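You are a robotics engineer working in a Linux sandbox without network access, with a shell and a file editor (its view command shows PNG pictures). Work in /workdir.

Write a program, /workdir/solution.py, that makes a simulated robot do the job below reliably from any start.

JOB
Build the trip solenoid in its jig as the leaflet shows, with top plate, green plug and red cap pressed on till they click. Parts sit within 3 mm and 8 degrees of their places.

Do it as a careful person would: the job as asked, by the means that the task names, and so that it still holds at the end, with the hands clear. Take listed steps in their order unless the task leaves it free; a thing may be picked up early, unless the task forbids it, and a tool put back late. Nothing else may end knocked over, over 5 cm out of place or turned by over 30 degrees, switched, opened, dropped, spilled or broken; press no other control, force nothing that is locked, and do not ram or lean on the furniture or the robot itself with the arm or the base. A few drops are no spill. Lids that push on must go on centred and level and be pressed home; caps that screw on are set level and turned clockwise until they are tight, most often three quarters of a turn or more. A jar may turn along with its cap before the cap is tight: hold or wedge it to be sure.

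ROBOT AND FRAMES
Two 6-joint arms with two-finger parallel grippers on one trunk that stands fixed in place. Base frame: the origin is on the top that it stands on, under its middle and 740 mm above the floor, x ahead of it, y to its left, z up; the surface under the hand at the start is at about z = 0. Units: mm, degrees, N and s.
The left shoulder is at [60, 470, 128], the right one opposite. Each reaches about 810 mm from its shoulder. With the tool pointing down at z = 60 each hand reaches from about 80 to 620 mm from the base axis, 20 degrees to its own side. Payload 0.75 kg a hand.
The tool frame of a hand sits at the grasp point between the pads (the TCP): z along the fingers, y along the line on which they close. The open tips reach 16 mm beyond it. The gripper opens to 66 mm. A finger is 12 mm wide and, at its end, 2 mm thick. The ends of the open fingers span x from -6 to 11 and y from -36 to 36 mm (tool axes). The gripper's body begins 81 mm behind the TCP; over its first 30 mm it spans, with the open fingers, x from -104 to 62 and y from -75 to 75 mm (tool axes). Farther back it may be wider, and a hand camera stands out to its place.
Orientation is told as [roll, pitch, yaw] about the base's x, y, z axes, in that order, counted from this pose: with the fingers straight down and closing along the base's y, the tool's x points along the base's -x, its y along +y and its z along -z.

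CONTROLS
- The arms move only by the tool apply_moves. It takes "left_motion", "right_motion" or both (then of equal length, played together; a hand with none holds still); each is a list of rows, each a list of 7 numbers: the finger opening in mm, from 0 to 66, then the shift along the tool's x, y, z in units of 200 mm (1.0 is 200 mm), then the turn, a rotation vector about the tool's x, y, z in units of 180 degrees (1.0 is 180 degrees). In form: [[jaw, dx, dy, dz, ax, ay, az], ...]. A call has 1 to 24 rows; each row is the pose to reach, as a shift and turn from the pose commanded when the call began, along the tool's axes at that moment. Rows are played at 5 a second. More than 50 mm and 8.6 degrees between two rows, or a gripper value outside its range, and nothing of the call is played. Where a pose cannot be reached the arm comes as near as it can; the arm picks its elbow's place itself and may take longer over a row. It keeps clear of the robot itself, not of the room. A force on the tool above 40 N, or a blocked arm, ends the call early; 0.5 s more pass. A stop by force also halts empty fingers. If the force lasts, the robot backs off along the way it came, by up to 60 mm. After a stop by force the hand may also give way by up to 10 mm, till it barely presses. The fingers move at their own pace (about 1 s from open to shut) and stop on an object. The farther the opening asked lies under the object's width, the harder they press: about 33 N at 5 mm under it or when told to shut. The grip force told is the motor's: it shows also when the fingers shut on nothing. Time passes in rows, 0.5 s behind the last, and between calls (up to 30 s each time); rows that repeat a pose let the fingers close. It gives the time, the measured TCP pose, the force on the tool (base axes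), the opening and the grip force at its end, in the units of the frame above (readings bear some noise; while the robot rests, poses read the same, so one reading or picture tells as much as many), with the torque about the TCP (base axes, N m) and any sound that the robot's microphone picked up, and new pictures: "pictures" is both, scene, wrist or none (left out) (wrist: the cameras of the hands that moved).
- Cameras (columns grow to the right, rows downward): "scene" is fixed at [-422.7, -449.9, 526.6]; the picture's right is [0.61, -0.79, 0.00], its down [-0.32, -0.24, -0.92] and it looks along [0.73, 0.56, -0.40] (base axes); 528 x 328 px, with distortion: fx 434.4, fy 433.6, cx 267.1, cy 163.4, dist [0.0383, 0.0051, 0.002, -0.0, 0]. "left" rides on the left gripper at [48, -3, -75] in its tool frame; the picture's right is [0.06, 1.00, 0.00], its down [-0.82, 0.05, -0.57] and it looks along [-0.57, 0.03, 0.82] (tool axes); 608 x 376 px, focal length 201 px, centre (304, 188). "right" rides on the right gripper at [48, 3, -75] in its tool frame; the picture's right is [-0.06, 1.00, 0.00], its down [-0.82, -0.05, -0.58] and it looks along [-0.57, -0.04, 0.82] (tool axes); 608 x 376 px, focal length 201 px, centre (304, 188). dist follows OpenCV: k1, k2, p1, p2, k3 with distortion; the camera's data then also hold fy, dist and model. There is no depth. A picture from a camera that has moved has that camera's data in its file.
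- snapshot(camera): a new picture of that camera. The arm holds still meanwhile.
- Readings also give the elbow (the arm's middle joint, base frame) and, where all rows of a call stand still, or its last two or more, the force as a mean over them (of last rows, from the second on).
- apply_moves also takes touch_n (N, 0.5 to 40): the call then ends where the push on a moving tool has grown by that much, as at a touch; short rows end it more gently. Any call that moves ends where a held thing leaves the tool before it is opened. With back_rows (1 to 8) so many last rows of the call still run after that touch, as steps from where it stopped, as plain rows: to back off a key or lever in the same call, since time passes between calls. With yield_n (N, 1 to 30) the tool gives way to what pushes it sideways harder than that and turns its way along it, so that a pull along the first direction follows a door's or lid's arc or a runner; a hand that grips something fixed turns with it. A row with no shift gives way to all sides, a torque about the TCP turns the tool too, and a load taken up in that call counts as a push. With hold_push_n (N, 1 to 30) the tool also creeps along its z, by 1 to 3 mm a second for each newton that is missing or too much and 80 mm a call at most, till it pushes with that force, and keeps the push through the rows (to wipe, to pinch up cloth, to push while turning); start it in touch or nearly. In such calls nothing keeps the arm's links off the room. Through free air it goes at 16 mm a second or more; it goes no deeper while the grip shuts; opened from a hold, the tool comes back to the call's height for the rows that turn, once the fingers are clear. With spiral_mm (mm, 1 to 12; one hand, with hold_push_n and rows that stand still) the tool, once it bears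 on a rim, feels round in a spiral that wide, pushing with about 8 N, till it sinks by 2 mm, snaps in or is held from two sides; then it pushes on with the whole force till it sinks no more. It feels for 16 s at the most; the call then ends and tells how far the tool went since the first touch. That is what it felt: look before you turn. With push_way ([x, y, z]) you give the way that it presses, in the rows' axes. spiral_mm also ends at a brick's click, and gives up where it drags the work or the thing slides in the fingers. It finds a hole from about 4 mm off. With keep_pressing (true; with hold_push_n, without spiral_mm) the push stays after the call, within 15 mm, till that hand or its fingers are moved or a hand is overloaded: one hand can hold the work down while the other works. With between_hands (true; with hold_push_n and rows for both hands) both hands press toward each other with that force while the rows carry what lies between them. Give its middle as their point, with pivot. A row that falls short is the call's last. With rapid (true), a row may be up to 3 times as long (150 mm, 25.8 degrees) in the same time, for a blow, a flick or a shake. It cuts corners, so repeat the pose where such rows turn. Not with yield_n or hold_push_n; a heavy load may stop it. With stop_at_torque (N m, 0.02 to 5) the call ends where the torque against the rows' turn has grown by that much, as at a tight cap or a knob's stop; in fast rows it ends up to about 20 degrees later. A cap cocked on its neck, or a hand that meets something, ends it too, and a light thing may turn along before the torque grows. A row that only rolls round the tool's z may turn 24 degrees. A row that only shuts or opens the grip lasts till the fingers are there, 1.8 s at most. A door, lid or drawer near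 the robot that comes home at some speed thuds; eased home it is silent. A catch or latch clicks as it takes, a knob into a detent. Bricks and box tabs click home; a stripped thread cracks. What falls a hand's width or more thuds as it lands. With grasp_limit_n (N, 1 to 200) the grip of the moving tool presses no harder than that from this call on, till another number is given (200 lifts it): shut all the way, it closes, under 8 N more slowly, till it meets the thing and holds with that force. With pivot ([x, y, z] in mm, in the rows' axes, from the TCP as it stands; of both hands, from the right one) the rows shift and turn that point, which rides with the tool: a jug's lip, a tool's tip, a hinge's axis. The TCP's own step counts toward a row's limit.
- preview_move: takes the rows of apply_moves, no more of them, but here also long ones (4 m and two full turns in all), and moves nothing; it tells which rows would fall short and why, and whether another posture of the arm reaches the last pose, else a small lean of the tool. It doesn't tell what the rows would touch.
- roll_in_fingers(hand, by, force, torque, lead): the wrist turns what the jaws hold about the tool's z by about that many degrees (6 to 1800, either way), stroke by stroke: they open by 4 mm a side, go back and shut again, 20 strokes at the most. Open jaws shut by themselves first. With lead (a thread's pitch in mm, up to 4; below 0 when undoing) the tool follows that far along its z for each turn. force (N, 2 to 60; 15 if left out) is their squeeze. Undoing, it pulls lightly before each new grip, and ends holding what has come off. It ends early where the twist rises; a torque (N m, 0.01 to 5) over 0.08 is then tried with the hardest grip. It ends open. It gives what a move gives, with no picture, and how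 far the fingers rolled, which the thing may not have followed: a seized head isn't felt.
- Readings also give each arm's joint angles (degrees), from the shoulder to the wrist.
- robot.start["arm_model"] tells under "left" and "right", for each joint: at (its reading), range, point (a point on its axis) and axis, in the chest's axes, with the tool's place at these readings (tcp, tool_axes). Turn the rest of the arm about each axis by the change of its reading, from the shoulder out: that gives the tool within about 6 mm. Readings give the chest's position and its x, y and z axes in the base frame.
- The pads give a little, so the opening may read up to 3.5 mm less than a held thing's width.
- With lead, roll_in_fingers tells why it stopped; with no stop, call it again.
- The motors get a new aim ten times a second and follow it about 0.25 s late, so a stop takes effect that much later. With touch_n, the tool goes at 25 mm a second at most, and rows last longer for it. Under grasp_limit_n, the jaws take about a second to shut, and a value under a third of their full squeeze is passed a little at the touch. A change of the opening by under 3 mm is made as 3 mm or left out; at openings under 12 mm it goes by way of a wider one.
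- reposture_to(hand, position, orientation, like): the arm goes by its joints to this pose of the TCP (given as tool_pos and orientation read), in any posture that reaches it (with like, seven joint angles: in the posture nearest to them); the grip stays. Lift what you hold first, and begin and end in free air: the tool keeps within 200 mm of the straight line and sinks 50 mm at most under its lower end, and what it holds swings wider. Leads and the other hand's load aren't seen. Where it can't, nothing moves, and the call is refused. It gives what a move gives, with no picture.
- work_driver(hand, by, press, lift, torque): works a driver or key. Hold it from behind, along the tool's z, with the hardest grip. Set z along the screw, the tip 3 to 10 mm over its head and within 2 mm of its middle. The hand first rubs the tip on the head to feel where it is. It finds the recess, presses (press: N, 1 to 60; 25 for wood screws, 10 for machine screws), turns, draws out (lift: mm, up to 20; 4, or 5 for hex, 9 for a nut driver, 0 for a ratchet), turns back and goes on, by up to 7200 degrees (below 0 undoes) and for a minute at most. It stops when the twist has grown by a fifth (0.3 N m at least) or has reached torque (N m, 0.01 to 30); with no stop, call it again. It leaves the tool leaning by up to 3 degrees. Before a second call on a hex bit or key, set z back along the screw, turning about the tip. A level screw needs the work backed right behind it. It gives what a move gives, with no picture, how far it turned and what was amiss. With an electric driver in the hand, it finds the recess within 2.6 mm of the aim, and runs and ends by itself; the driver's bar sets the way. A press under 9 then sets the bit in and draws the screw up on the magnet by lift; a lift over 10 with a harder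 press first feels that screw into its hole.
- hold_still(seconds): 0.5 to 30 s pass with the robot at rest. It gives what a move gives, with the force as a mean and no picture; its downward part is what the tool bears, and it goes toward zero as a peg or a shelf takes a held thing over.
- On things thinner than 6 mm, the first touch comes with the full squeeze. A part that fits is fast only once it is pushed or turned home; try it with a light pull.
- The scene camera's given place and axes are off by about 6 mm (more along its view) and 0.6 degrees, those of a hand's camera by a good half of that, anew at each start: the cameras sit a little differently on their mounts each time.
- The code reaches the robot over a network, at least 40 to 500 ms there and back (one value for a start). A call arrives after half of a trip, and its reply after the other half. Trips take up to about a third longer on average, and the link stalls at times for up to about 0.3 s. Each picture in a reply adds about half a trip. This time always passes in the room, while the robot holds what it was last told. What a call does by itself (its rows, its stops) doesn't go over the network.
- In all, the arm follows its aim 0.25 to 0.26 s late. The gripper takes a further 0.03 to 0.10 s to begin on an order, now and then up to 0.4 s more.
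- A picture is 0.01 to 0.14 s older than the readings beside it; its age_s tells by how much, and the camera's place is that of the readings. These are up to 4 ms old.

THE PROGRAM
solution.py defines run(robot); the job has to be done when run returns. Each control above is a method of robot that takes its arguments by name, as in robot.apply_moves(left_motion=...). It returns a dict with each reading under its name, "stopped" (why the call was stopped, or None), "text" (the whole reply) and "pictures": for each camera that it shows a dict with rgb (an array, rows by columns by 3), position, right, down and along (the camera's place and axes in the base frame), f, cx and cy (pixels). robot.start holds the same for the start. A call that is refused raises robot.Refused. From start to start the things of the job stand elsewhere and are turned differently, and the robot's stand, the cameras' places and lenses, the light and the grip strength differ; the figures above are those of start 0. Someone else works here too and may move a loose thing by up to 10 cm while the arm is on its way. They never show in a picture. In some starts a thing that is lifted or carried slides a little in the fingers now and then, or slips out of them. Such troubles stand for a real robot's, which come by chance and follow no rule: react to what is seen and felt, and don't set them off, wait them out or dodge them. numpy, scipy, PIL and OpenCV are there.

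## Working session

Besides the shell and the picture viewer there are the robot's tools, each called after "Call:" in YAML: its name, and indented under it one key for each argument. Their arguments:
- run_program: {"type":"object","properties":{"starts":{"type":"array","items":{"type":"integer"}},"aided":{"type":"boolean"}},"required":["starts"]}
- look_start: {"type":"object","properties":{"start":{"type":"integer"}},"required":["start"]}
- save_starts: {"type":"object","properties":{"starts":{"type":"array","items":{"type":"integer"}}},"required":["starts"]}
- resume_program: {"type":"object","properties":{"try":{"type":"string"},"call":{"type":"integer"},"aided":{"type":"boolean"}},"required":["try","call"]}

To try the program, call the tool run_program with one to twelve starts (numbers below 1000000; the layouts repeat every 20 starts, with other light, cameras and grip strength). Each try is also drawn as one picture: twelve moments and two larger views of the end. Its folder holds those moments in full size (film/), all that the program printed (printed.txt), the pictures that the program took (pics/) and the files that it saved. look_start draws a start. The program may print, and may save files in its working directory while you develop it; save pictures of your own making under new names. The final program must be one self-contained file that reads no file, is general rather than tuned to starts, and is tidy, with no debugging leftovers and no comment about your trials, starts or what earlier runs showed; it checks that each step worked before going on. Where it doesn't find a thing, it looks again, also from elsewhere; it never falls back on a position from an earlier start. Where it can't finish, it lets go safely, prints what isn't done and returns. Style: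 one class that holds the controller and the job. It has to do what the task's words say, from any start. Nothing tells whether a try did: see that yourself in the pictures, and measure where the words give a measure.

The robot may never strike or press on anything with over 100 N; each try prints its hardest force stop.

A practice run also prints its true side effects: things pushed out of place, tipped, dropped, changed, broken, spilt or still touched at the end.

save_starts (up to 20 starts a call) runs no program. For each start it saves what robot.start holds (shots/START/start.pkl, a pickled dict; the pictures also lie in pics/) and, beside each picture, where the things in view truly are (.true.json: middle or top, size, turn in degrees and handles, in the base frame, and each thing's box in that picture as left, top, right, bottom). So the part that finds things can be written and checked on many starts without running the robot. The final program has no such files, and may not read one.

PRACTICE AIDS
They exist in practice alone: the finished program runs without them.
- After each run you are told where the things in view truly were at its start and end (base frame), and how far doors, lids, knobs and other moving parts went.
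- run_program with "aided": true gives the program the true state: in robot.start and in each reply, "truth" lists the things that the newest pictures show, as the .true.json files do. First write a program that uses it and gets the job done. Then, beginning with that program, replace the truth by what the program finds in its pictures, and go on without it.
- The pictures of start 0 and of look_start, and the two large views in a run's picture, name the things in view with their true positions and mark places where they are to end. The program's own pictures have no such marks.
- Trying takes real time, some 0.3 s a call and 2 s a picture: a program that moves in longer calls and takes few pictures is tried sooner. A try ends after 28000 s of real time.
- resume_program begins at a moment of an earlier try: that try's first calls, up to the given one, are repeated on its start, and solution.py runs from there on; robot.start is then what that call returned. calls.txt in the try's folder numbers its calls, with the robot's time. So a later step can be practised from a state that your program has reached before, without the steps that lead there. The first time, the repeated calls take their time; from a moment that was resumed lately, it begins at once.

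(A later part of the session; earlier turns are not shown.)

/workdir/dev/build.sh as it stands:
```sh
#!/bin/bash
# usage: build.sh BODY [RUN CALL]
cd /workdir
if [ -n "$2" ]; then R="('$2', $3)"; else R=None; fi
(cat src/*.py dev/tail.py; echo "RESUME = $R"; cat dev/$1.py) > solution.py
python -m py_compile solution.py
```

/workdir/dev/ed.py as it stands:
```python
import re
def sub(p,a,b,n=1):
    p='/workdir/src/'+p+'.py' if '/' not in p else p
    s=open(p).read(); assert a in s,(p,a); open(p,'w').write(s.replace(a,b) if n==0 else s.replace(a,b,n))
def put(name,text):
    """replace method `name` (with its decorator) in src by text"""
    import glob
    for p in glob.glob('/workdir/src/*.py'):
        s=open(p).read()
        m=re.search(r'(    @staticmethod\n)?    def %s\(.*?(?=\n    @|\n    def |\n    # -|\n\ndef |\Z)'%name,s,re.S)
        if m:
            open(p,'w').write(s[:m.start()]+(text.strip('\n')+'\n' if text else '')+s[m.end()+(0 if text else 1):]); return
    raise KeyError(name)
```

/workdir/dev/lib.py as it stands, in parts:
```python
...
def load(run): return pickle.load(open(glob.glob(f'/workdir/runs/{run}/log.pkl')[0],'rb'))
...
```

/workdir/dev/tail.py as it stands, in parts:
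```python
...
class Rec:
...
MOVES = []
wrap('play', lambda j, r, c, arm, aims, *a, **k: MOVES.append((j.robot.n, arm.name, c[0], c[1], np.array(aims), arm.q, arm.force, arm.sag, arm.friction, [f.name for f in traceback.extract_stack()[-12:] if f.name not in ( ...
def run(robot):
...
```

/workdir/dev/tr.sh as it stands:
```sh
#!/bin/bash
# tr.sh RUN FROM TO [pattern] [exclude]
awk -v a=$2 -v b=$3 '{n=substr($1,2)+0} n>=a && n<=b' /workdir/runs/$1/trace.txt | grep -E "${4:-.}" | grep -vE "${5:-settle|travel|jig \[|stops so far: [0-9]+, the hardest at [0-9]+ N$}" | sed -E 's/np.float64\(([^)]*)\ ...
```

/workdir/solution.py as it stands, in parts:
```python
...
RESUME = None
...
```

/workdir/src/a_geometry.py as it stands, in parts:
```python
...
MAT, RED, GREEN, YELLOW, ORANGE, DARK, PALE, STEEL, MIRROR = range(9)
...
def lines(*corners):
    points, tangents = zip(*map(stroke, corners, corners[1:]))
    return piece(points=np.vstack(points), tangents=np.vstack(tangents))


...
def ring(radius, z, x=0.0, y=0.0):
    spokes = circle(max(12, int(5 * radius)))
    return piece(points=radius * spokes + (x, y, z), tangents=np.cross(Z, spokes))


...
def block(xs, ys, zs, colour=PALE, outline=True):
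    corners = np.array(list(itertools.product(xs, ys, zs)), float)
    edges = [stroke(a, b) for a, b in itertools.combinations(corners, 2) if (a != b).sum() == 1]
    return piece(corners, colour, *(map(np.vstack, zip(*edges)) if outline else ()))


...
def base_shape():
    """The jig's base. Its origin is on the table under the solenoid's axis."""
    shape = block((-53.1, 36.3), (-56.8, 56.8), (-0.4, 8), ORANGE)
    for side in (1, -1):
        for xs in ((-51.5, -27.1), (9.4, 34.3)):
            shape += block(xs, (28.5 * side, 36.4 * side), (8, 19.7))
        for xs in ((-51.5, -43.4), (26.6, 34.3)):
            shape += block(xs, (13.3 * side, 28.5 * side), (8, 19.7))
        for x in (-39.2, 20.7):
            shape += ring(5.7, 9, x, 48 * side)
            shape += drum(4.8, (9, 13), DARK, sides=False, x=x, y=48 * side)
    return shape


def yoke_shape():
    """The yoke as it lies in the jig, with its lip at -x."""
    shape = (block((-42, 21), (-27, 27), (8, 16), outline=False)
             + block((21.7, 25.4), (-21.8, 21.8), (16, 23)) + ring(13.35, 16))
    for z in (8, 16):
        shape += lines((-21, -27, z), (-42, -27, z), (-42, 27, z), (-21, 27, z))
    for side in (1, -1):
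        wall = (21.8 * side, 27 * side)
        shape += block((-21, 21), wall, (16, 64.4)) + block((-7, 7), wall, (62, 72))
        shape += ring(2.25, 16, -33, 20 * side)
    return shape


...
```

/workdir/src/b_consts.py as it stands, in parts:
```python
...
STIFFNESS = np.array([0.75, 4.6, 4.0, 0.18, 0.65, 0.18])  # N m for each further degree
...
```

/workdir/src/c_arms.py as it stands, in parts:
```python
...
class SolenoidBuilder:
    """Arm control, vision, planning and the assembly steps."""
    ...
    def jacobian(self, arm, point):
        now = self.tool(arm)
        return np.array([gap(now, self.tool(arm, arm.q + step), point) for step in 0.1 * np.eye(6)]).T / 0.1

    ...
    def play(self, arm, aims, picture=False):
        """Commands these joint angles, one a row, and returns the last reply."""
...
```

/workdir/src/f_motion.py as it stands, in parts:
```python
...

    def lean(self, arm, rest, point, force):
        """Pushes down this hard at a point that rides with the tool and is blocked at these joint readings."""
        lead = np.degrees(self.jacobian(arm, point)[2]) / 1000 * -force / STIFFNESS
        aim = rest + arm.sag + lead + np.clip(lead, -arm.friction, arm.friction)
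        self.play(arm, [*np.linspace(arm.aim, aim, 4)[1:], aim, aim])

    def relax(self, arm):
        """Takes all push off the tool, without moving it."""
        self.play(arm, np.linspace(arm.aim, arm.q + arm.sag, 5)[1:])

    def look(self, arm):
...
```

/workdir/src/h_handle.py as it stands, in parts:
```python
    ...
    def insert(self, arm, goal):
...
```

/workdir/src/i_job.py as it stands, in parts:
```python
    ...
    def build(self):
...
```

```bash
cd /workdir; grep -h "lean\|snap" runs/021_start*/trace.txt | cut -c1-170 | head -90
```

```text
[217]   lean 10 moved [-0.06 -0.02 -0.32] F [ 5.6  8.2 18.3] w 25.4
[218]   lean 13 moved [-0.08 -0.16 -0.08] F [-0.1 -1.3 15. ] w 25.4
[219]   lean 16 moved [-0.62 -0.44 -0.69] F [ 4.9  6.6 21.3] w 25.4
[220]        TEXT heard: snap
[220]   lean 19 moved [-0.11  0.1  -1.6 ] F [ 3.2  7.9 22.1] w 25.4
[338]        TEXT heard: snap
[338]   lean 10 moved [-1.47  0.27 -1.73] F [ 3.2  3.5 13.7] w 21.1
[370]        TEXT heard: snap
[370]   lean 10 moved [-0.17 -0.65 -1.58] F [-2.4 -3.8 11.6] w 18.9
[379]   lean 10 moved [ 0.13  0.04 -0.21] F [ 3.3 -6.5 15.5] w 25.6
[380]   lean 13 moved [ 0.02  0.15 -0.22] F [ 4.5 -6.6 18.2] w 25.6
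[381]   lean 16 moved [-0.18  0.06 -0.32] F [ 2.1 -3.3 17.6] w 25.6
[382]   lean 19 moved [-0.45  0.61 -1.88] F [-0.4  2.  17.3] w 25.6
[383]        TEXT heard: snap
[383]   lean 22 moved [-0.03 -0.09 -1.17] F [ 1.7 -3.  23.2] w 25.6
[478]        TEXT heard: snap
[478]   lean 10 moved [-2.59  0.34 -1.51] F [ 5.6 -1.2 14.8] w 20.8
[517]   lean 10 moved [-0.37  0.7  -0.57] F [ 0.7  0.4 14.4] w 18.8
[518]        TEXT heard: snap
[518]   lean 13 moved [-0.1  0.2 -1.2] F [ 6.1 -9.7 22.1] w 18.8
[192]   lean 10 moved [-0.57 -0.29 -0.62] F [ 0.4  1.9 11.4] w 25.4
[193]   lean 13 moved [-0.   -0.11 -1.2 ] F [ 4.  12.4 19.9] w 25.4
[194]   lean 16 moved [-0.05 -0.03 -1.4 ] F [ 3.9 10.  19.1] w 25.4
[195]   lean 19 moved [ 0.1 -0.  -0.3] F [ 2.4  7.7 19.2] w 25.4
[196]        TEXT heard: snap
[196]   lean 22 moved [ 0.31  0.26 -0.81] F [ 2.7  9.6 22.2] w 25.4
[273]        TEXT heard: snap
[273]   lean 10 moved [-1.93  0.9  -1.56] F [ 5.9 -3.1 16.5] w 21.1
[297]   lean 10 moved [ 0.05  0.11 -0.51] F [-1.6 -5.1 11.8] w 18.9
[298]        TEXT heard: snap
[298]   lean 13 moved [ 0.32 -0.09 -1.36] F [-0.6 -2.7 17.3] w 18.9
[192]   lean 10 moved [-0.05  0.32 -0.49] F [ 4.2 -4.4 13.4] w 25.4
[193]        TEXT heard: snap
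[193]   lean 13 moved [-0.2  0.3 -1. ] F [  6.1 -10.1  21.3] w 25.4
[252]        TEXT heard: snap
[252]   lean 10 moved [-2.56  0.57 -1.61] F [ 7.8 -9.  16.4] w 20.8
[282]   lean 10 moved [-0.48  0.8  -0.28] F [ 1.8 -4.  14.5] w 19.0
[283]        TEXT heard: snap
[283]   lean 13 moved [ 0.  -0.2 -1.1] F [ 0.5 -1.1 16.7] w 19.0
[339]   lean 10 moved [-0.41  0.3  -0.5 ] F [ 4.7 -8.3 16.1] w 25.5
[340]   lean 13 moved [-0.1  0.1 -0.1] F [ 0.6 -0.5 16.5] w 25.5
[341]        TEXT heard: snap
[341]   lean 16 moved [-0.02  0.04 -0.89] F [ 0.7 -1.2 18.7] w 25.5
[414]   lean 10 moved [-1.74  0.89 -0.39] F [ 5.2  0.4 14.5] w 21.3
[415]        TEXT heard: snap
[415]   lean 13 moved [-1.47 -0.   -1.28] F [ 9.1 -8.  21. ] w 21.3
[458]   lean 10 moved [-0.2  0.1 -0.3] F [ 0.8 -0.1 14.3] w 19.0
[459]   lean 13 moved [-0.2   0.2  -0.37] F [-1.5  0.6 16.9] w 19.0
[460]   lean 16 moved [-0.41  0.44 -0.8 ] F [ 3.5 -6.6 21.6] w 18.6
[461]   lean 19 moved [-0.52  0.88 -2.09] F [-1.3  2.5 17.9] w 19.0
[462]   lean 22 moved [-0.22  0.24 -0.4 ] F [ 1.1  0.  21.9] w 19.0
[463]        TEXT heard: snap
[463]   lean 25 moved [ 0.27  0.61 -2.28] F [ 2.4 -2.5 21.1] w 19.0
[200]   lean 10 moved [-0.14 -0.11 -1.08] F [ 2.8 -3.8 13.5] w 25.5
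[201]   lean 13 moved [-0.15 -0.06 -0.09] F [-0.6  1.4 16.8] w 25.5
[202]        TEXT heard: snap
[202]   lean 16 moved [-0.25  0.39 -1.08] F [ 2.6 -4.  18.4] w 25.5
[280]   lean 10 moved [-1.14 -0.46 -0.03] F [ 4.7  0.2 15.7] w 21.3
[281]   lean 13 moved [-0.34 -0.12 -0.05] F [ 4.2 -2.5 17. ] w 21.3
[282]   lean 16 moved [-0.45  0.03 -0.09] F [10.7 14.3 23.5] w 21.3
[283]   lean 19 moved [-0.33 -0.15 -0.15] F [10.6  6.5 24.8] w 21.3
[284]   lean 22 moved [-0.59  0.07 -0.17] F [ 7.5 -5.5 23.6] w 21.3
[285]   lean SETBACK the right arm was stopped: stopped in row 3 (right hand): the force on the tool passed its limit at 40 N (the readings are from after the stop); the 
[1034]   lean 10 moved [-1.08 -0.51 -0.05] F [ 5.1 -1.2 17.3] w 21.3
[1035]   lean 13 moved [-0.41 -0.05 -0.15] F [11.  18.1 23.7] w 21.3
[1036]   lean 16 moved [-0.49 -0.2   0.18] F [ 5.6 -5.5 22.5] w 21.3
[1037]   lean 19 moved [-1.2  -0.26 -0.87] F [ 9.7  8.  27.7] w 21.3
[1038]   lean SETBACK the right arm was stopped: stopped in row 3 (right hand): the force on the tool passed its limit at 40 N (the readings are from after the stop); the
```

```bash
cd /workdir && python -c "
import pickle;print(pickle.load(open('dev/jigpar.pkl','rb')))"; cat dev/r5.py | head -60; W=170 dev/tr.sh 021_start7 205 600 | head -120
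```

```text
{'x0': np.float64(-41.7239738118407), 'hy': 27, 'z0': np.float64(8.310691395188842), 'lx': np.float64(21.275327903663765), 'lx1': np.float64(25.452150653354526), 'lz': np.float64(21.99685853480782), 'rr': np.float64(13.215526924082758), 'wy': np.float64(21.669366695448712), 'wx': np.float64(20.87955098369906), 'wz': np.float64(63.29218970314076), 'tx': np.float64(7.0046616985430195), 'tz': np.float64(70.92786650628118), 'hx': np.float64(-32.83763711830561), 'hyy': np.float64(19.96544391931671), 'hr': np.float64(2.2690465427652065), 'bx0': np.float64(-53.29267632573019), 'bx1': np.float64(36.23310709921236), 'by': np.float64(57.02370633385466), 'bz0': np.float64(-0.8036492961887006), 'bz': np.float64(8.072310188489032), 'a0': np.float64(-51.08059107964024), 'a1': np.float64(-27.506026763801465), 'c0': np.float64(8.965765512592144), 'c1': np.float64(33.89519161764894), 'y0': np.float64(28.536440393587828), 'y1': np.float64(36.48255661149908), 'top': np.float64(19.190563571851023), 'e1': np.float64(-43.506923635226656), 'f0': np.float64(26.461110184509103), 'y2': np.float64(13.300006873150666), 'n0': np.float64(-39.163637682696), 'n1': np.float64(20.803558085546157), 'ny': np.float64(48.077626790849855)}
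exec(open('/workdir/dev/refine.py').read())
def yoke(x0,hy,z0,lx,lx1,lz,rr,wy,wx,wz,tx,tz,hx,hyy,hr):
    shape = (block((x0, wx), (-hy, hy), (z0, 16), outline=False) + block((lx, lx1), (-wy, wy), (16, lz)) + ring(rr, 16))
    for z in (z0, 16): shape += lines((-wx, -hy, z), (x0, -hy, z), (x0, hy, z), (-wx, hy, z))
    for side in (1, -1):
        wall = (wy * side, hy * side)
        shape += block((-wx, wx), wall, (16, wz)) + block((-tx, tx), wall, (62, tz)) + ring(hr, 16, hx, hyy * side)
    return shape
def base(bx0,bx1,by,bz0,bz,a0,a1,c0,c1,y0,y1,top,e1,f0,y2,n0,n1,ny):
    shape = block((bx0, bx1), (-by, by), (bz0, bz), ORANGE)
    for side in (1, -1):
        for xs in ((a0, a1), (c0, c1)): shape += block(xs, (y0 * side, y1 * side), (bz, top))
        for xs in ((a0, e1), (f0, c1)): shape += block(xs, (y2 * side, y0 * side), (bz, top))
        for x in (n0, n1): shape += ring(5.7, 9, x, ny * side) + drum(4.8, (9, 13), DARK, sides=False, x=x, y=ny * side)
    return shape
PY=dict(x0=-42,hy=27,z0=8,lx=21.7,lx1=25.4,lz=23,rr=13.35,wy=21.8,wx=21,wz=64.4,tx=7,tz=72,hx=-33,hyy=20,hr=2.25)
PB=dict(bx0=-53.1,bx1=36.3,by=56.8,bz0=-.4,bz=8,a0=-51.5,a1=-27.1,c0=9.4,c1=34.3,y0=28.5,y1=36.4,top=19.7,e1=-43.4,f0=26.6,y2=13.3,n0=-39.2,n1=20.7,ny=48)
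its=[]; cnt={}
for run,d,j,s in data('021*',['hold','injig']):
    w=j.tool(s.arm)@d.pose if d.kind=='hold' else j.jig@PARTS[d.name].seat
    if norm((w-j.jig)[:2,3])>42: continue
    cnt[run,d.name,d.kind]=cnt.get((run,d.name,d.kind),0)+1
    if cnt[run,d.name,d.kind]>2: continue
    held=placed(PARTS[d.name].shape,w); jig=j.sight_jig(s,held)
    if jig is not None: its.append(Record(j=j,v=j.view(s,held+placed(j.assembly([]),jig)),pose=jig,prior=jig,spread=(3,3,3,1,1,1),run=run,d=d))
both=lambda **p: yoke(**{k:p[k] for k in PY})+base(**{k:p[k] for k in PB})
par={**PY,**PB}
refine(its,both,par,[],reaches=(2,1.5))
par=refine(its,both,par,[k for k in par if k not in ('hy',)],sd=.3)
pickle.dump(par,open('dev/jigpar.pkl','wb'))
sel=[it for it in its if it.run=='021_start3' and (it.d.name,it.d.kind) in (('core','hold'),('plug','hold'),('plate','hold'),('spring','injig'))]
sel=list({it.d.name:it for it in sel}.values())
show(sel,both(**par),cols=2,size=720)
[205] let_go plate truth@205 [350, 50, 73] z[65, 81] tilt0 yaw-90.0
[205] STATE plug 205 t 475.6
[206] screws show
[206] EXAMINE plug [301.55 143.18 6.5 ] -> [321.38 148.66 6.5 ] up [-0.92 -0.38 -0. ] [(0.72, 0), (0.67, 180), (0.67, 180), (0.63, 178), (0.61, 91)] truth@206 [313, 147, 
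[206] PLAN plug left [220. 100. 0.05] cost 11.7 tilt 50
[207] track plug [320.52 150.48 5.92] moved [-0.86 1.82 -0.58 -0.43] score 0.64 sup 0.73/116 truth@207 [313, 147, 7] z[0, 13] tilt90 yaw-69.0
[208] track plug [322.07 150.32 6.37] moved [1.55 -0.16 0.45 -1.73] score 0.54 sup 0.63/131 truth@208 [313, 147, 7] z[0, 13] tilt90 yaw-69.0
[209] track plug [322.33 148.8 6.11] moved [0.26 -1.52 -0.26 -2.99] score 0.49 sup 0.62/131 truth@209 [313, 147, 7] z[0, 13] tilt90 yaw-69.0
[215] hold w21.3 [-5.16 -0.05 24.32] axis [37.01 -0.26] d [0.08 -0.12 0.04 0.01 -0.02] sup 0.46/109 slid 0.43 [-0.45 -0.69 -0.08 0.18] truth@215 [313, 149, 7] z[0, 13] ti
[216] hold w21.3 [-5.98 0.23 24.28] axis [37.01 -0.36] d [-0.81 0.28 -0.03 -0. -0.15] sup 0.66/110 slid 0.63 [-0.42 -0.81 -0.01 2.02] truth@216 [311, 150, 40] z[34, 47] t
[218] hold w21.3 [-4.41 -0.04 24.36] axis [37.02 -0.16] d [1.56 -0.27 0.08 -0. 0.3 ] sup 0.71/105 slid 0.59 [1.66 -0.11 -0.02 1.92] truth@218 [223, 102, 66] z[55, 77] til
[221] descend 5.4 to -4.5 short 3.8 xy [0.16 0.85 0.59 -0.1 0.24] F [0. -1.1 2.1]
[222] descend -0.7 to -7.5 short 6.7 xy [0.42 0.38 0.64 -0.21 0.27] F [-0.8 -0.8 5.3]
[225] let_go plug truth@225 [224, 103, 11] z[0, 22] tilt0 yaw150.0
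[225] track plug [220.87 99.52 -0.31] moved [0.45 -0.86 -0.36 1.13] score 0.60 sup 0.66/116 truth@225 [224, 103, 11] z[0, 22] tilt0 yaw150.0
[225] PLAN plug right seats cost 4.4 tilt 25
[229] track plug [224.26 105.57 0.84] moved [3.84 5.19 0.79 -0.17] score 0.65 sup 0.72/116 truth@229 [224, 103, 11] z[0, 22] tilt0 yaw150.0
[230] track plug [224.98 106.83 1.21] moved [0.72 1.26 0.37 0.78] score 0.46 sup 0.52/115 truth@230 [224, 103, 11] z[0, 22] tilt0 yaw150.0
[230] screws show
[231] track plug [225.05 107.56 1.62] moved [0.08 0.72 0.41 -1.24] score 0.22 sup 0.26/113 truth@231 [224, 103, 11] z[0, 22] tilt0 yaw150.0
[233] hold w21.3 [6.53 0.09 25.41] axis [-24.03 0.21] d [-0.76 0.17 -0.05 -0. 0.29] sup 0.41/113 slid 0.44 [-0.04 -1.12 0.02 0.19] truth@233 [224, 103, 11] z[0, 22] tilt0
[234] hold w21.3 [6.41 0.29 25.38] axis [-24.04 -0.01] d [-0.13 0.21 -0.03 0.01 0.53] sup 0.53/111 slid 0.52 [0.11 -0.36 0.07 0.52] truth@234 [224, 103, 35] z[24, 46] til
[235] hold w21.3 [7.72 0.17 25.42] axis [-24.04 0.06] d [1.32 -0.12 0.04 0. -0.17] sup 0.57/114 slid 0.59 [0.79 0.94 0.06 0.16] truth@235 [312, 50, 60] z[49, 71] tilt2 ya
[241] descend 49.2 to 39.1 short 3.4 xy [0.05 0.14 0.19 0.02 0.12] F [2. 5.9 -1.7]
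[242] descend 42.5 to 36.1 short 6.4 xy [0.05 0.59 0.28 0.02 0.16] F [-0.1 2. -1. ]
[245] FEEL plug [1.05 -0.03 -1.73]
[246] hold w21.3 [8.8 0.09 23.7 ] axis [-24.05 0.16] d [0.03 -0.05 -0. 0.01 -0.24] sup 0.62/114 slid 0.64 [0.2 -0.2 0.12 0.1 ] truth@246 [317, 49, 55] z[44, 66] tilt1 yaw
[251] descend 46.0 to 38.6 short 4.8 xy [0.13 1.07 0.35 -0.08 -0.1 ] F [5.1 14. 2.1]
[253] descend 47.4 to 38.6 short 5.1 xy [-0.3 -0.49 -0.02 0. -0.15] F [-4. -9.9 -3.8]
[258] descend 47.9 to 38.6 short 4.7 xy [0.58 1.6 0.35 -0.09 0.11] F [5.4 13.9 1.3]
[261] hold w21.3 [8.79 0.04 23.69] axis [-24.05 0.19] d [-0.01 -0.05 -0. 0. -0.08] sup 0.64/114 slid 0.65 [0.18 -0.23 0.13 -0.03] truth@261 [317, 49, 54] z[43, 65] tilt1 
[263] descend 46.6 to 38.7 short 4.5 xy [-0.54 0.1 -0.17 0.29 0.09] F [-1.5 -4.7 -2.6]
[268] descend 46.8 to 38.7 short 4.8 xy [0.51 1.2 0.38 -0.08 0.13] F [3.6 11.7 0.7]
[271] descend 46.7 to 38.7 short 4.7 xy [-0.03 1.05 0. 0.4 0.08] F [0.3 3. -1. ]
[276] hold w21.3 [8.77 0.1 23.7 ] axis [-24.04 0.19] d [-0.02 0.06 0. -0. 0.02] sup 0.65/114 slid 0.63 [0.27 -0.37 0.14 -0.2 ] truth@276 [318, 49, 55] z[44, 66] tilt1 yaw
[277] descend 47.1 to 38.7 short -2.0 xy [0.91 0.1 -0.43 -0.08 0.21] F [4.1 12.1 -2.1]
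[277] THREAD plug 38 at 31.1 calls 32
[278] descend 36.7 to 33.2 short 3.5 xy [1.68 -0.02 -0.18 0.14 -0.17] F [0.2 -1.9 -1.6]
[279] descend 36.7 to 30.2 short 6.4 xy [2.14 0.49 -0.35 0.31 0.07] F [1.4 4.6 1.5]
[280] lean 10 moved [-1.14 -0.46 -0.03] F [4.7 0.2 15.7] w 21.3
[281] lean 13 moved [-0.34 -0.12 -0.05] F [4.2 -2.5 17. ] w 21.3
[282] lean 16 moved [-0.45 0.03 -0.09] F [10.7 14.3 23.5] w 21.3
[283] lean 19 moved [-0.33 -0.15 -0.15] F [10.6 6.5 24.8] w 21.3
[284] lean 22 moved [-0.59 0.07 -0.17] F [7.5 -5.5 23.6] w 21.3
[285] TEXT stops so far: 1, the hardest at 40 N / stopped in row 3 (right hand): the force on the tool passed its limit at 40 N (the readings are from after the stop); th
[285] play SETBACK the right arm was stopped: stopped in row 3 (right hand): the force on the tool passed its limit at 40 N (the readings are from after the stop); the co
[285] lean SETBACK the right arm was stopped: stopped in row 3 (right hand): the force on the tool passed its limit at 40 N (the readings are from after the stop); the co
[285] attempt SETBACK the right arm was stopped: stopped in row 3 (right hand): the force on the tool passed its limit at 40 N (the readings are from after the stop); the
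[289] hold w21.3 [9.69 -0.04 25.47] axis [-23.91 0.29] d [0.92 -0.14 1.78 -0.15 -0.25] sup 0.43/114 slid 0.61 [0.92 1.78 -0.15 -0.25] SLID truth@289 [222, 97, 56] z[44, 6
[292] descend 4.9 to -4.5 short 8.9 xy [1.26 1.55 0.43 -0.3 0.01] F [1.1 5.5 1.7]
[295] let_go plug truth@295 [223, 101, 11] z[0, 22] tilt0 yaw150.0
[295] track plug [222.48 103.29 0.81] moved [0.81 1.36 0.76 -0.32] score 0.60 sup 0.68/115 truth@295 [223, 101, 11] z[0, 22] tilt0 yaw150.0
[296] screws show
[296] EXAMINE plug [221.67 101.93 0.05] -> [218.15 106.86 0.05] up [0. 0. 1.] [(0.79, 0), (0.76, 0), (0.75, 180), (0.69, 180), (0.68, 90)] truth@296 [223, 101, 11] z[0, 2
[296] PLAN plug right seats cost 4.4 tilt 25
[297] track plug [222.45 103.05 0.81] moved [4.3 -3.81 0.75 -1.97] score 0.66 sup 0.73/115 truth@297 [223, 101, 11] z[0, 22] tilt0 yaw150.0
[298] track plug [223.47 104.08 1.44] moved [1.02 1.03 0.63 0.38] score 0.45 sup 0.50/115 truth@298 [223, 101, 11] z[0, 22] tilt0 yaw150.0
[298] screws show
[299] track plug [224.33 105.93 1.32] moved [0.86 1.85 -0.12 2.79] score 0.28 sup 0.34/113 truth@299 [223, 101, 11] z[0, 22] tilt0 yaw150.0
[302] hold w21.3 [8. -0.13 25.43] axis [-24.2 -0.26] d [0.09 -0.16 -0.01 0.01 0.29] sup 0.49/114 slid 0.51 [0.1 0.05 0.05 0.26] truth@302 [223, 101, 11] z[0, 23] tilt0 ya
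[303] hold w21.3 [8.04 -0.27 25.43] axis [-24.21 -0.22] d [0.04 -0.14 -0.01 0.01 -0.07] sup 0.52/113 slid 0.52 [0.04 -0.11 0.09 2.37] truth@303 [222, 101, 50] z[39, 61] t
[305] hold w21.3 [7.97 -0.04 25.42] axis [-24.21 -0.4 ] d [-0.07 0.23 -0. 0. 0.41] sup 0.55/114 slid 0.53 [0.04 -0.13 0.07 0.24] truth@305 [311, 50, 60] z[49, 71] tilt0 y
[309] descend 47.7 to 38.8 short 2.6 xy [0.86 0.76 0.05 -0.14 0.09] F [1.6 6.6 1. ]
[310] descend 41.4 to 35.8 short 5.6 xy [0.57 1.12 0.14 0.06 0.24] F [-4.4 -11.8 -2.1]
[316] FEEL plug [1.71 -0.03 -2.81]
[317] hold w21.3 [9.79 -0.27 22.59] axis [-24.21 -0.08] d [0.12 -0.2 -0.02 0. -0.76] sup 0.58/113 slid 0.55 [0.02 0.07 0.13 2.4 ] truth@317 [316, 50, 55] z[43, 66] tilt1 
[320] descend 47.6 to 38.5 short 4.5 xy [0.4 0.23 0.25 0.11 0.18] F [1.5 5.1 0. ]
[322] descend 45.6 to 38.5 short 4.6 xy [0.65 0.54 0.25 0.01 0.08] F [0.2 0.1 -1.2]
[326] descend 47.0 to 38.5 short 4.6 xy [0.28 0.41 0.42 0.22 -0.03] F [1.7 3.9 -1. ]
[330] hold w21.3 [9.84 -0.29 22.59] axis [-24.21 0.09] d [0.05 -0.03 -0. -0. -0.39] sup 0.58/113 slid 0.53 [0.15 -0.53 0.1 2.51] truth@330 [316, 50, 53] z[42, 65] tilt1 y
[331] descend 45.2 to 38.5 short 4.6 xy [0.24 -0.45 0.3 -0.08 -0.02] F [1.4 7.3 0.3]
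[335] descend 46.5 to 38.5 short 4.7 xy [0.19 0.89 0.84 0.02 0.03] F [-0.1 2.7 -1.8]
[339] descend 45.2 to 38.5 short 4.6 xy [0.31 1.01 0.75 0.31 0.09] F [1.2 1.9 -1.8]
[345] hold w21.3 [9.78 -0.2 22.59] axis [-24.22 0.01] d [-0.06 0.09 -0. 0. 0.19] sup 0.56/114 slid 0.54 [0.11 -0.44 0.13 2.21] truth@345 [317, 50, 55] z[44, 66] tilt1 yaw
[346] descend 47.3 to 38.7 short 4.4 xy [0.59 0.89 0.22 -0.45 0. ] F [1.8 4.6 -0.6]
[353] descend 46.2 to 38.7 short 4.5 xy [0.36 1.17 0.93 -0.13 -0.07] F [2. 5.9 -1.1]
[356] descend 45.3 to 38.7 short 4.2 xy [0.49 0.32 -0.07 0.04 -0.21] F [-1.7 -2.6 -3. ]
[357] descend 42.9 to 35.7 short 7.4 xy [0.4 0.89 -0.06 0.11 0.29] F [-2.9 -6.8 -2.7]
[360] hold w21.3 [9.73 -0.17 22.59] axis [-24.22 0.06] d [-0.05 0.04 0. 0. -0.12] sup 0.51/113 slid 0.58 [-0.03 -0.15 0.13 2.53] truth@360 [317, 50, 55] z[44, 67] tilt1 y
[366] descend 48.3 to 38.6 short 4.6 xy [0.69 0.98 0.2 -0.67 -0.01] F [-0.6 -4. -3. ]
[369] descend 47.3 to 38.7 short 4.3 xy [0.84 1.28 0.28 0.03 -0.06] F [2.6 10.3 -0.3]
[374] descend 46.6 to 38.6 short 4.7 xy [1.12 1.29 -0.52 -0.4 -0.01] F [4.3 10.3 -0.2]
[377] hold w21.3 [9.88 -0.27 22.24] axis [-24.3 0.31] d [0.15 -0.1 -0.36 0.1 -0.59] sup 0.51/113 slid 0.61 [0.15 -0.36 0.1 -0.59] SLID truth@377 [317, 51, 54] z[43, 65] t
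[380] descend 46.9 to 38.5 short 4.7 xy [0.7 1.24 0.44 -0.56 0.09] F [3.8 12.1 -0.1]
[387] descend 45.7 to 38.5 short 4.9 xy [0.9 2.03 -0.29 0.01 0.09] F [4. 13.2 1.5]
[394] descend 47.1 to 38.4 short 4.9 xy [0.38 0.86 -0.82 -1.66 0.11] F [-4.3 -10.4 -3.6]
[400] hold w21.3 [9.95 -0.38 22.21] axis [-24.3 0.59] d [0.07 -0.11 -0.02 0.01 -0.65] sup 0.58/113 slid 0.54 [0.17 -0.44 0.13 2.42] truth@400 [316, 51, 54] z[43, 65] tilt
[404] descend 45.5 to 38.7 short 4.8 xy [0.38 0.48 0.27 0.41 0.07] F [-0.1 0.1 -1.9]
[411] descend 45.1 to 38.6 short 4.7 xy [0.7 1.12 -0.45 0.41 0.05] F [0.9 2.7 -1.4]
[418] descend 47.5 to 38.6 short 4.8 xy [0.06 0.68 -0.2 -0.76 0.15] F [-4.6 -12.3 -2.9]
[421] hold w21.3 [9.94 -0.37 22.21] axis [-24.3 0.55] d [-0.01 0.02 -0.01 0. 0.1 ] sup 0.60/113 slid 0.54 [0.14 -0.4 0.15 2.46] truth@421 [315, 51, 54] z[43, 65] tilt0 ya
[425] descend 46.2 to 39.1 short 3.8 xy [0.55 1.18 -0.48 0.35 0.12] F [4.8 17.6 4.7]
[426] descend 42.9 to 36.1 short 7.5 xy [0.59 1.07 -0.39 0.35 0.06] F [-0.8 -3. -0.9]
[433] descend 48.7 to 39.0 short 4.7 xy [0.45 0.2 -1.47 -1.24 0.14] F [-5.5 -13. -4.6]
[438] descend 48.4 to 39.1 short 4.0 xy [1.06 0.32 0.07 0.15 0.05] F [2.7 10.5 0.2]
[439] descend 43.1 to 36.1 short 6.9 xy [1.17 0.85 0.16 0.24 0.19] F [1.2 4.1 1.2]
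[446] hold w21.3 [9.87 -0.43 22.21] axis [-24.3 0.66] d [-0.07 -0.06 0. -0. -0.24] sup 0.58/113 slid 0.52 [0.13 -0.47 0.16 2.58] truth@446 [315, 49, 54] z[43, 66] tilt1 y
[447] descend 46.5 to 38.9 short 4.4 xy [0.85 0.4 0.5 0.44 -0.11] F [1.5 1.2 -0.8]
[454] descend 48.5 to 38.8 short 4.3 xy [-0.19 0.23 0.36 -2. 0.12] F [-1.5 4.6 -0.5]
[459] descend 47.0 to 38.9 short 4.3 xy [1.26 -0.11 -0.06 0.24 -0.11] F [1.9 3.9 -0.7]
[464] hold w21.3 [9.84 -0.39 22.2 ] axis [-24.3 0.64] d [-0.03 0.03 -0. 0. 0.04] sup 0.60/113 slid 0.56 [0.13 -0.62 0.08 2.3 ] truth@464 [317, 49, 54] z[43, 65] tilt0 yaw
[465] descend 45.8 to 38.7 short 4.6 xy [0.55 0.17 -0.71 -0.2 -0.07] F [-1.2 -3.5 -1.8]
[469] descend 46.5 to 38.7 short 4.9 xy [-0.2 0.39 0.37 -0.49 0.01] F [-4.9 -10.7 -4.8]
[475] descend 46.7 to 38.8 short 4.3 xy [1.37 0.53 0.03 0.39 0.15] F [3.4 9.3 0.6]
[475] thread SETBACK the plug does not go in
[475] attempt SETBACK the plug does not go in
[479] hold w21.3 [11.31 -0.12 22.24] axis [-24.32 0.15] d [1.48 0.27 0.04 0.01 1.14] sup 0.74/113 slid 0.73 [0.98 0.94 0.17 2.57] truth@479 [222, 104, 64] z[53, 75] tilt3
[482] descend 4.8 to -4.4 short 8.9 xy [-0.02 1.93 0.55 0.12 -0.21] F [-0.2 -2.2 0.1]
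[485] let_go plug truth@485 [219, 107, 11] z[0, 22] tilt0 yaw151.0
[485] track plug [218.31 109.77 0.93] moved [0.18 0.98 0.88 -1.31] score 0.61 sup 0.68/115 truth@485 [219, 107, 11] z[0, 22] tilt0 yaw151.0
[486] screws show
[486] EXAMINE plug [218.13 108.79 0.05] -> [214.04 113.45 0.05] up [0. 0. 1.] [(0.7, 0), (0.68, 0), (0.64, 180), (0.61, 180), (0.61, 180)] truth@486 [219, 107, 11] z[0, 2
[486] PLAN plug right seats cost 4.4 tilt 25
[487] track plug [218.55 109.86 0.79] moved [4.51 -3.59 0.73 -2.42] score 0.60 sup 0.69/115 truth@487 [219, 107, 11] z[0, 22] tilt0 yaw151.0
[488] track plug [218.92 110.37 1.68] moved [0.37 0.51 0.89 1.1 ] score 0.39 sup 0.43/115 truth@488 [219, 107, 11] z[0, 22] tilt0 yaw151.0
[488] screws show
[489] track plug [221.08 113.1 1.03] moved [2.16 2.73 -0.65 2.56] score 0.38 sup 0.48/113 truth@489 [219, 107, 11] z[0, 22] tilt0 yaw151.0
[493] hold w21.3 [7.36 -0.16 25.18] axis [-24.17 -0.34] d [-0.24 -0.21 -0.02 -0. 0.3 ] sup 0.45/110 slid 0.43 [-0.02 -0.35 -0.03 0.2 ] truth@493 [221, 107, 11] z[0, 22] t
[494] hold w21.3 [7.31 -0.23 25.17] axis [-24.17 -0.46] d [-0.06 -0.07 -0.01 0. 0.29] sup 0.55/110 slid 0.53 [0.05 -0.16 0.02 0.2 ] truth@494 [220, 107, 49] z[38, 60] til
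[495] hold w21.3 [7.3 -0.23 25.17] axis [-24.18 -0.42] d [-0.01 0. 0. 0. -0.11] sup 0.54/110 slid 0.52 [0.16 0.01 -0.03 -2.77] truth@495 [310, 50, 61] z[50, 72] tilt0 yaw
```

```bash
cd /workdir && cp -r src dev/src_ctx5 && cat > /tmp/e.py <<'EOF'
import sys; sys.path.insert(0,'/workdir/dev')
from ed import *
sub('a_geometry','block((-53.1, 36.3), (-56.8, 56.8), (-0.4, 8), ORANGE)','block((-53.3, 36.2), (-57, 57), (-0.6, 8), ORANGE)')
sub('a_geometry','((-51.5, -27.1), (9.4, 34.3))','((-51.1, -27.5), (9, 33.9))')
sub('a_geometry','(28.5 * side, 36.4 * side), (8, 19.7)','(28.5 * side, 36.5 * side), (8, 19.2)')
sub('a_geometry','((-51.5, -43.4), (26.6, 34.3))','((-51.1, -43.5), (26.45, 33.9))')
sub('a_geometry','(13.3 * side, 28.5 * side), (8, 19.7)','(13.3 * side, 28.5 * side), (8, 19.2)')
sub('a_geometry','(-39.2, 20.7)','(-39.15, 20.8)')
sub('a_geometry','''block((-42, 21), (-27, 27), (8, 16), outline=False)
             + block((21.7, 25.4), (-21.8, 21.8), (16, 23)) + ring(13.35, 16))
    for z in (8, 16):
        shape += lines((-21, -27, z), (-42, -27, z), (-42, 27, z), (-21, 27, z))''','''block((-41.7, 21), (-27, 27), (8.3, 16), outline=False)
             + block((21.3, 25.45), (-21.7, 21.7), (16, 22)) + ring(13.2, 16))
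    for z in (8.3, 16):
        shape += lines((-21, -27, z), (-41.7, -27, z), (-41.7, 27, z), (-21, 27, z))''')
sub('a_geometry','wall = (21.8 * side, 27 * side)','wall = (21.7 * side, 27 * side)')
sub('a_geometry','block((-21, 21), wall, (16, 64.4)) + block((-7, 7), wall, (62, 72))','block((-20.9, 20.9), wall, (16, 63.3)) + block((-7, 7), wall, (62, 70.9))')
sub('a_geometry','ring(2.25, 16, -33, 20 * side)','ring(2.25, 16, -32.85, 20 * side)')
put('lean','''
    def lean(self, arm, rest, point, force):
        """Pushes down this hard at a point that rides with the tool and is blocked at these joint readings.

        The shoulder only bears the load, since its friction would count toward the force limit.
        """
        lead = np.degrees(self.jacobian(arm, point)[2]) / 1000 * -force / STIFFNESS
        aim = rest + arm.sag + lead + np.clip(lead, -arm.friction, arm.friction) * (1, 0, 1, 1, 1, 1)
        self.play(arm, [*np.linspace(arm.aim, aim, 4)[1:], aim, aim])
''')
sub('/workdir/dev/tail.py',"arm.q, arm.force, arm.sag, arm.friction, [f.name","arm.q, np.r_[arm.force, j.robot.last[arm.name + '_moment']], arm.sag, arm.friction, [f.name")
EOF
python /tmp/e.py && cat > dev/body5.py <<'EOF'
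def body(j):
    j.build()
EOF
dev/build.sh body1 021_start7 205 && sed -n 1,12p runs/021_start7/calls.txt | cut -c1-200; cat dev/lib.py
```

```text
1 2.0 s apply_moves
2 5.2 s apply_moves
3 7.1 s apply_moves
4 10.3 s apply_moves
5 11.9 s apply_moves
6 14.5 s apply_moves
7 17.1 s apply_moves
8 19.7 s apply_moves
9 22.7 s apply_moves
10 25.1 s apply_moves
11 27.8 s apply_moves
12 32.0 s apply_moves
import pickle,glob,json,sys,time,numpy as np
from PIL import Image, ImageDraw
np.set_printoptions(precision=2, suppress=True, linewidth=200)
import os; os.chdir('/workdir')
exec(''.join(open(f).read() for f in sorted(glob.glob('/workdir/src/*.py'))))
def load(run): return pickle.load(open(glob.glob(f'/workdir/runs/{run}/log.pkl')[0],'rb'))
def layout(s):
    T={}
    for f in glob.glob(f'shots/{s%20}/**/*.true.json',recursive=True):
        for t in json.load(open(f))['things']: T[t['name'].split()[-1]]=t
    return T
def shots_of(j,log):
    out=[]
    for k,r in enumerate(log):
        for a in j.arms:
            if a.name+'_tool_pos' in r and a.name in r.get('pictures',{}):
                j.read(a,r); s=j.shot(a,r); s.k=k; s.reply=r; out.append(s)
    return out
def sheet(ims,cols,out='pics/m.png'):
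    ims=[Image.fromarray(i) if isinstance(i,np.ndarray) else i for i in ims]
    W=max(i.width for i in ims);H=max(i.height for i in ims)
    M=Image.new('RGB',(W*cols,H*((len(ims)+cols-1)//cols)))
    for i,im in enumerate(ims): M.paste(im,((i%cols)*W,(i//cols)*H))
    M.save(out)
SURV=sorted(x.split('/')[1] for x in glob.glob('runs/01[01]_start*'))
PAL=np.array([[40,60,120],[255,0,0],[0,255,0],[255,255,0],[255,140,0],[0,0,0],[230,230,230],[90,0,90]],'u1')
def overlay(j,view,shape,half=None,size=400,centre=None,labels=False):
    P,uv,n=j.outline(view,shape)
    off,g=j.nearest_edges(j.smoothed(view.shot),uv,n,1.5) if len(uv) else ([],[])
    if not len(uv): half=half or 150; centre=(304,188) if centre is None else centre
    u,v=(uv.max(0)+uv.min(0))/2 if centre is None else centre
    half=half or (uv.max(0)-uv.min(0)).max()*.65+4; sc=size/2/half
    M=np.array([[-sc,0,(u+half)*sc],[0,-sc,(v+half)*sc]],float)
    src=PAL[j.labels(view.shot)] if labels else (255*(view.shot.rgb/255.)**.75).astype('uint8')
    im=cv2.warpAffine(src,M,(size,size),flags=cv2.INTER_CUBIC)
    for p,o,gg in zip(uv,off,g):
        a=M@[*p,1]; cv2.circle(im,(int(a[0]*16),int(a[1]*16)),13,(0,255,0) if abs(o)<.7 and gg>.017 else (255,0,255),-1,cv2.LINE_AA,4)
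    return im
def txt(im,t):
    cv2.putText(im,str(t),(3,13),0,.45,(0,0,0),3,cv2.LINE_AA); cv2.putText(im,str(t),(3,13),0,.45,(255,255,0),1,cv2.LINE_AA); return im
def surveyed(run,use=range(9),verbose=False):
    log=load(run); j=SolenoidBuilder(Record(start=log[0])); S=shots_of(j,log)[2:]
    S=[s for i,s in enumerate(S) if i%8 in use]
    for a in j.arms:
        sh=[s for s in S if s.arm is a]; j.calibrate_mount(a,sh[:3]); ok=j.find_jig(a,sh)
        if verbose: print('  ',ok,a.offsets,[(round(s.found.support,2),s.found.count) for s in sh if hasattr(s,'found')])
    return j,S,log
def surveys():
    for run,(arms,jig,leaf,S,T,st) in pickle.load(open('dev/surv.pkl','rb')).items():
        j=SolenoidBuilder(Record(start=st)); j.arms,j.jig,j.leaflet=arms,jig,leaf; yield run,j,S,T
ST=None
def data(pattern,kinds=None,names=None):
    """yields (run, record, builder, shot) from data.pkl files"""
    global ST
    ST=ST or load('011_start21')[0]
    for f in sorted(sum((glob.glob(f'runs/{p}/data.pkl') for p in pattern.split()),[])):
        run=f.split('/')[1]
        files=[x for x in sorted(glob.glob(f'runs/{run}/pics/*.json'),key=lambda x:int(os.path.basename(x).split('_')[0])) if 'scene' not in x and 'true' not in x and not os.path.basename(x).startswith('000')]
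        pos=np.array([json.load(open(x))['position'] for x in files]); k=-1; last=None; skip=0
        j0=SolenoidBuilder(Record(start=ST))
        for d in pickle.load(open(f,'rb'))[0]:
            if 'k' in d:
                a=[a for a in j0.arms if a.name==d['arm']][0]; P=(j0.forward(a,d['q'])@a.mount)[:3,3]
                while d['k']+skip+1<len(pos) and norm(pos[d['k']+skip]-P)>9: skip+=1
                k=d['k']+skip
            elif d['n']!=last:
                a=[a for a in j0.arms if a.name==d['arm']][0]; e=norm(pos-(j0.forward(a,d['q'])@a.mount)[:3,3],axis=1); e[:k+1]=999
                k=int(np.argmax(e<e.min()+.15)); last=d['n']
            if kinds and d['kind'] not in kinds or names and d['name'] not in names: continue
            j=SolenoidBuilder(Record(start=ST)); a=[a for a in j.arms if a.name==d['arm']][0]
            a.mount,a.offsets,a.links,a.shoulder,a.q,a.width=d['mount'],d['offsets'],d['links'],d['shoulder'],d['q'],d['width']
            j.jig,j.leaflet,j.loose,j.seated=d['jig'],d['leaflet'],d['loose'],{n:PARTS[n].seat for n in d['seated']}
            rgb=np.array(Image.open(files[k][:-4]+'png').convert('RGB'))
            yield run,Record(**d),j,Record(arm=a,q=a.q,width=a.width,rgb=rgb,focal=d['focal'],centre=d['centre'],labels=None,edges=None,n=d['n'])
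```

Call:
resume_program:
  try: "021_start7"
  call: 205
  aided: true

```text
start 7: the program crashed; ended at 476 s after 0 calls; force stops 0; side effects: none; picture: runs/022_start7/film.png
truly, at the start (base frame, mm): iron core middle [152.0, -17.0, 16.0], turned 154.0 degrees; return spring middle [414.0, 336.0, 8.0], turned -41.0 degrees; solenoid coil middle [155.0, 91.0, 24.0], turned 127.0 degrees; solenoid plunger middle [420.0, 50.0, 24.0], turned 151.0 degrees; top plate middle [375.0, -103.0, 8.0], turned 34.0 degrees; terminal plug middle [313.0, 147.0, 7.0], turned -69.0 degrees; striker cap middle [234.0, -74.0, 9.0], turned -47.0 degrees; solenoid yoke middle [342.0, 50.0, 41.0], turned -90.0 degrees; leaflet middle [587.0, -4.0, 133.0], turned -85.0 degrees
truly, at the end (base frame, mm): solenoid coil middle [341.0, 49.0, 40.0], turned -91.0 degrees; solenoid plunger middle [350.0, 49.0, 76.0], turned 128.0 degrees; top plate middle [350.0, 50.0, 73.0], turned -90.0 degrees; terminal plug middle [313.0, 147.0, 7.0], turned -69.0 degrees; striker cap middle [234.0, -74.0, 9.0], turned -47.0 degrees; solenoid yoke middle [342.0, 50.0, 41.0], turned -90.0 degrees; leaflet middle [587.0, -4.0, 133.0], turned -85.0 degrees
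Traceback (most recent call last):
  File "solution.py", line 1550, in run
    J = j = SolenoidBuilder(Rec(robot)); t0 = time.process_time()
            ~~~~~~~~~~~~~~~^^^^^^^^^^^^
  File "solution.py", line 350, in __init__
    self.arms = [self.make_arm(name) for name in ("left", "right")]
                 ~~~~~~~~~~~~~^^^^^^
  File "solution.py", line 367, in make_arm
    picture = start["pictures"][name]
              ~~~~~~~~~~~~~~~~~^^^^^^
KeyError: 'right'
```

```bash
cd /workdir && cat > /tmp/e.py <<'EOF'
import sys; sys.path.insert(0,'/workdir/dev')
from ed import *
sub('/workdir/dev/tail.py',"    J = j = SolenoidBuilder(Rec(robot)); t0 = time.process_time()\n    if RESUME:\n","    J = j = SolenoidBuilder.__new__(SolenoidBuilder) if RESUME else SolenoidBuilder(Rec(robot)); t0 = time.process_time()\n    if RESUME:\n        j.robot = Rec(robot)\n")
EOF
python /tmp/e.py; dev/build.sh body1 021_start7 205
```

```text
(no output)
```

Call:
resume_program:
  try: "021_start7"
  call: 205
  aided: true

```text
start 7: the program ran to its end; ended at 783 s after 146 calls; force stops 1, the hardest at 40 N; side effects: none; picture: runs/023_start7/film.png
truly, at the start (base frame, mm): iron core middle [152.0, -17.0, 16.0], turned 154.0 degrees; return spring middle [414.0, 336.0, 8.0], turned -41.0 degrees; solenoid coil middle [155.0, 91.0, 24.0], turned 127.0 degrees; solenoid plunger middle [420.0, 50.0, 24.0], turned 151.0 degrees; top plate middle [375.0, -103.0, 8.0], turned 34.0 degrees; terminal plug middle [313.0, 147.0, 7.0], turned -69.0 degrees; striker cap middle [234.0, -74.0, 9.0], turned -47.0 degrees; solenoid yoke middle [342.0, 50.0, 41.0], turned -90.0 degrees; leaflet middle [587.0, -4.0, 133.0], turned -85.0 degrees
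truly, at the end (base frame, mm): solenoid coil middle [340.0, 50.0, 40.0], turned -91.0 degrees; top plate middle [350.0, 50.0, 73.0], turned -90.0 degrees; terminal plug middle [319.0, 50.0, 43.0], turned 88.0 degrees; striker cap middle [349.0, 50.0, 99.0], turned 58.0 degrees; solenoid yoke middle [341.0, 50.0, 41.0], turned -90.0 degrees
plug: the right arm was stopped: stopped in row 3 (right hand): the force on the tool passed its limit at 40 N (the readings are from after the stop); the commanded pose is now the measured one; trying again
calls 351 t 783.2 cpu 7 seated ['core', 'spring', 'coil', 'plunger', 'plate', 'plug', 'cap']
```

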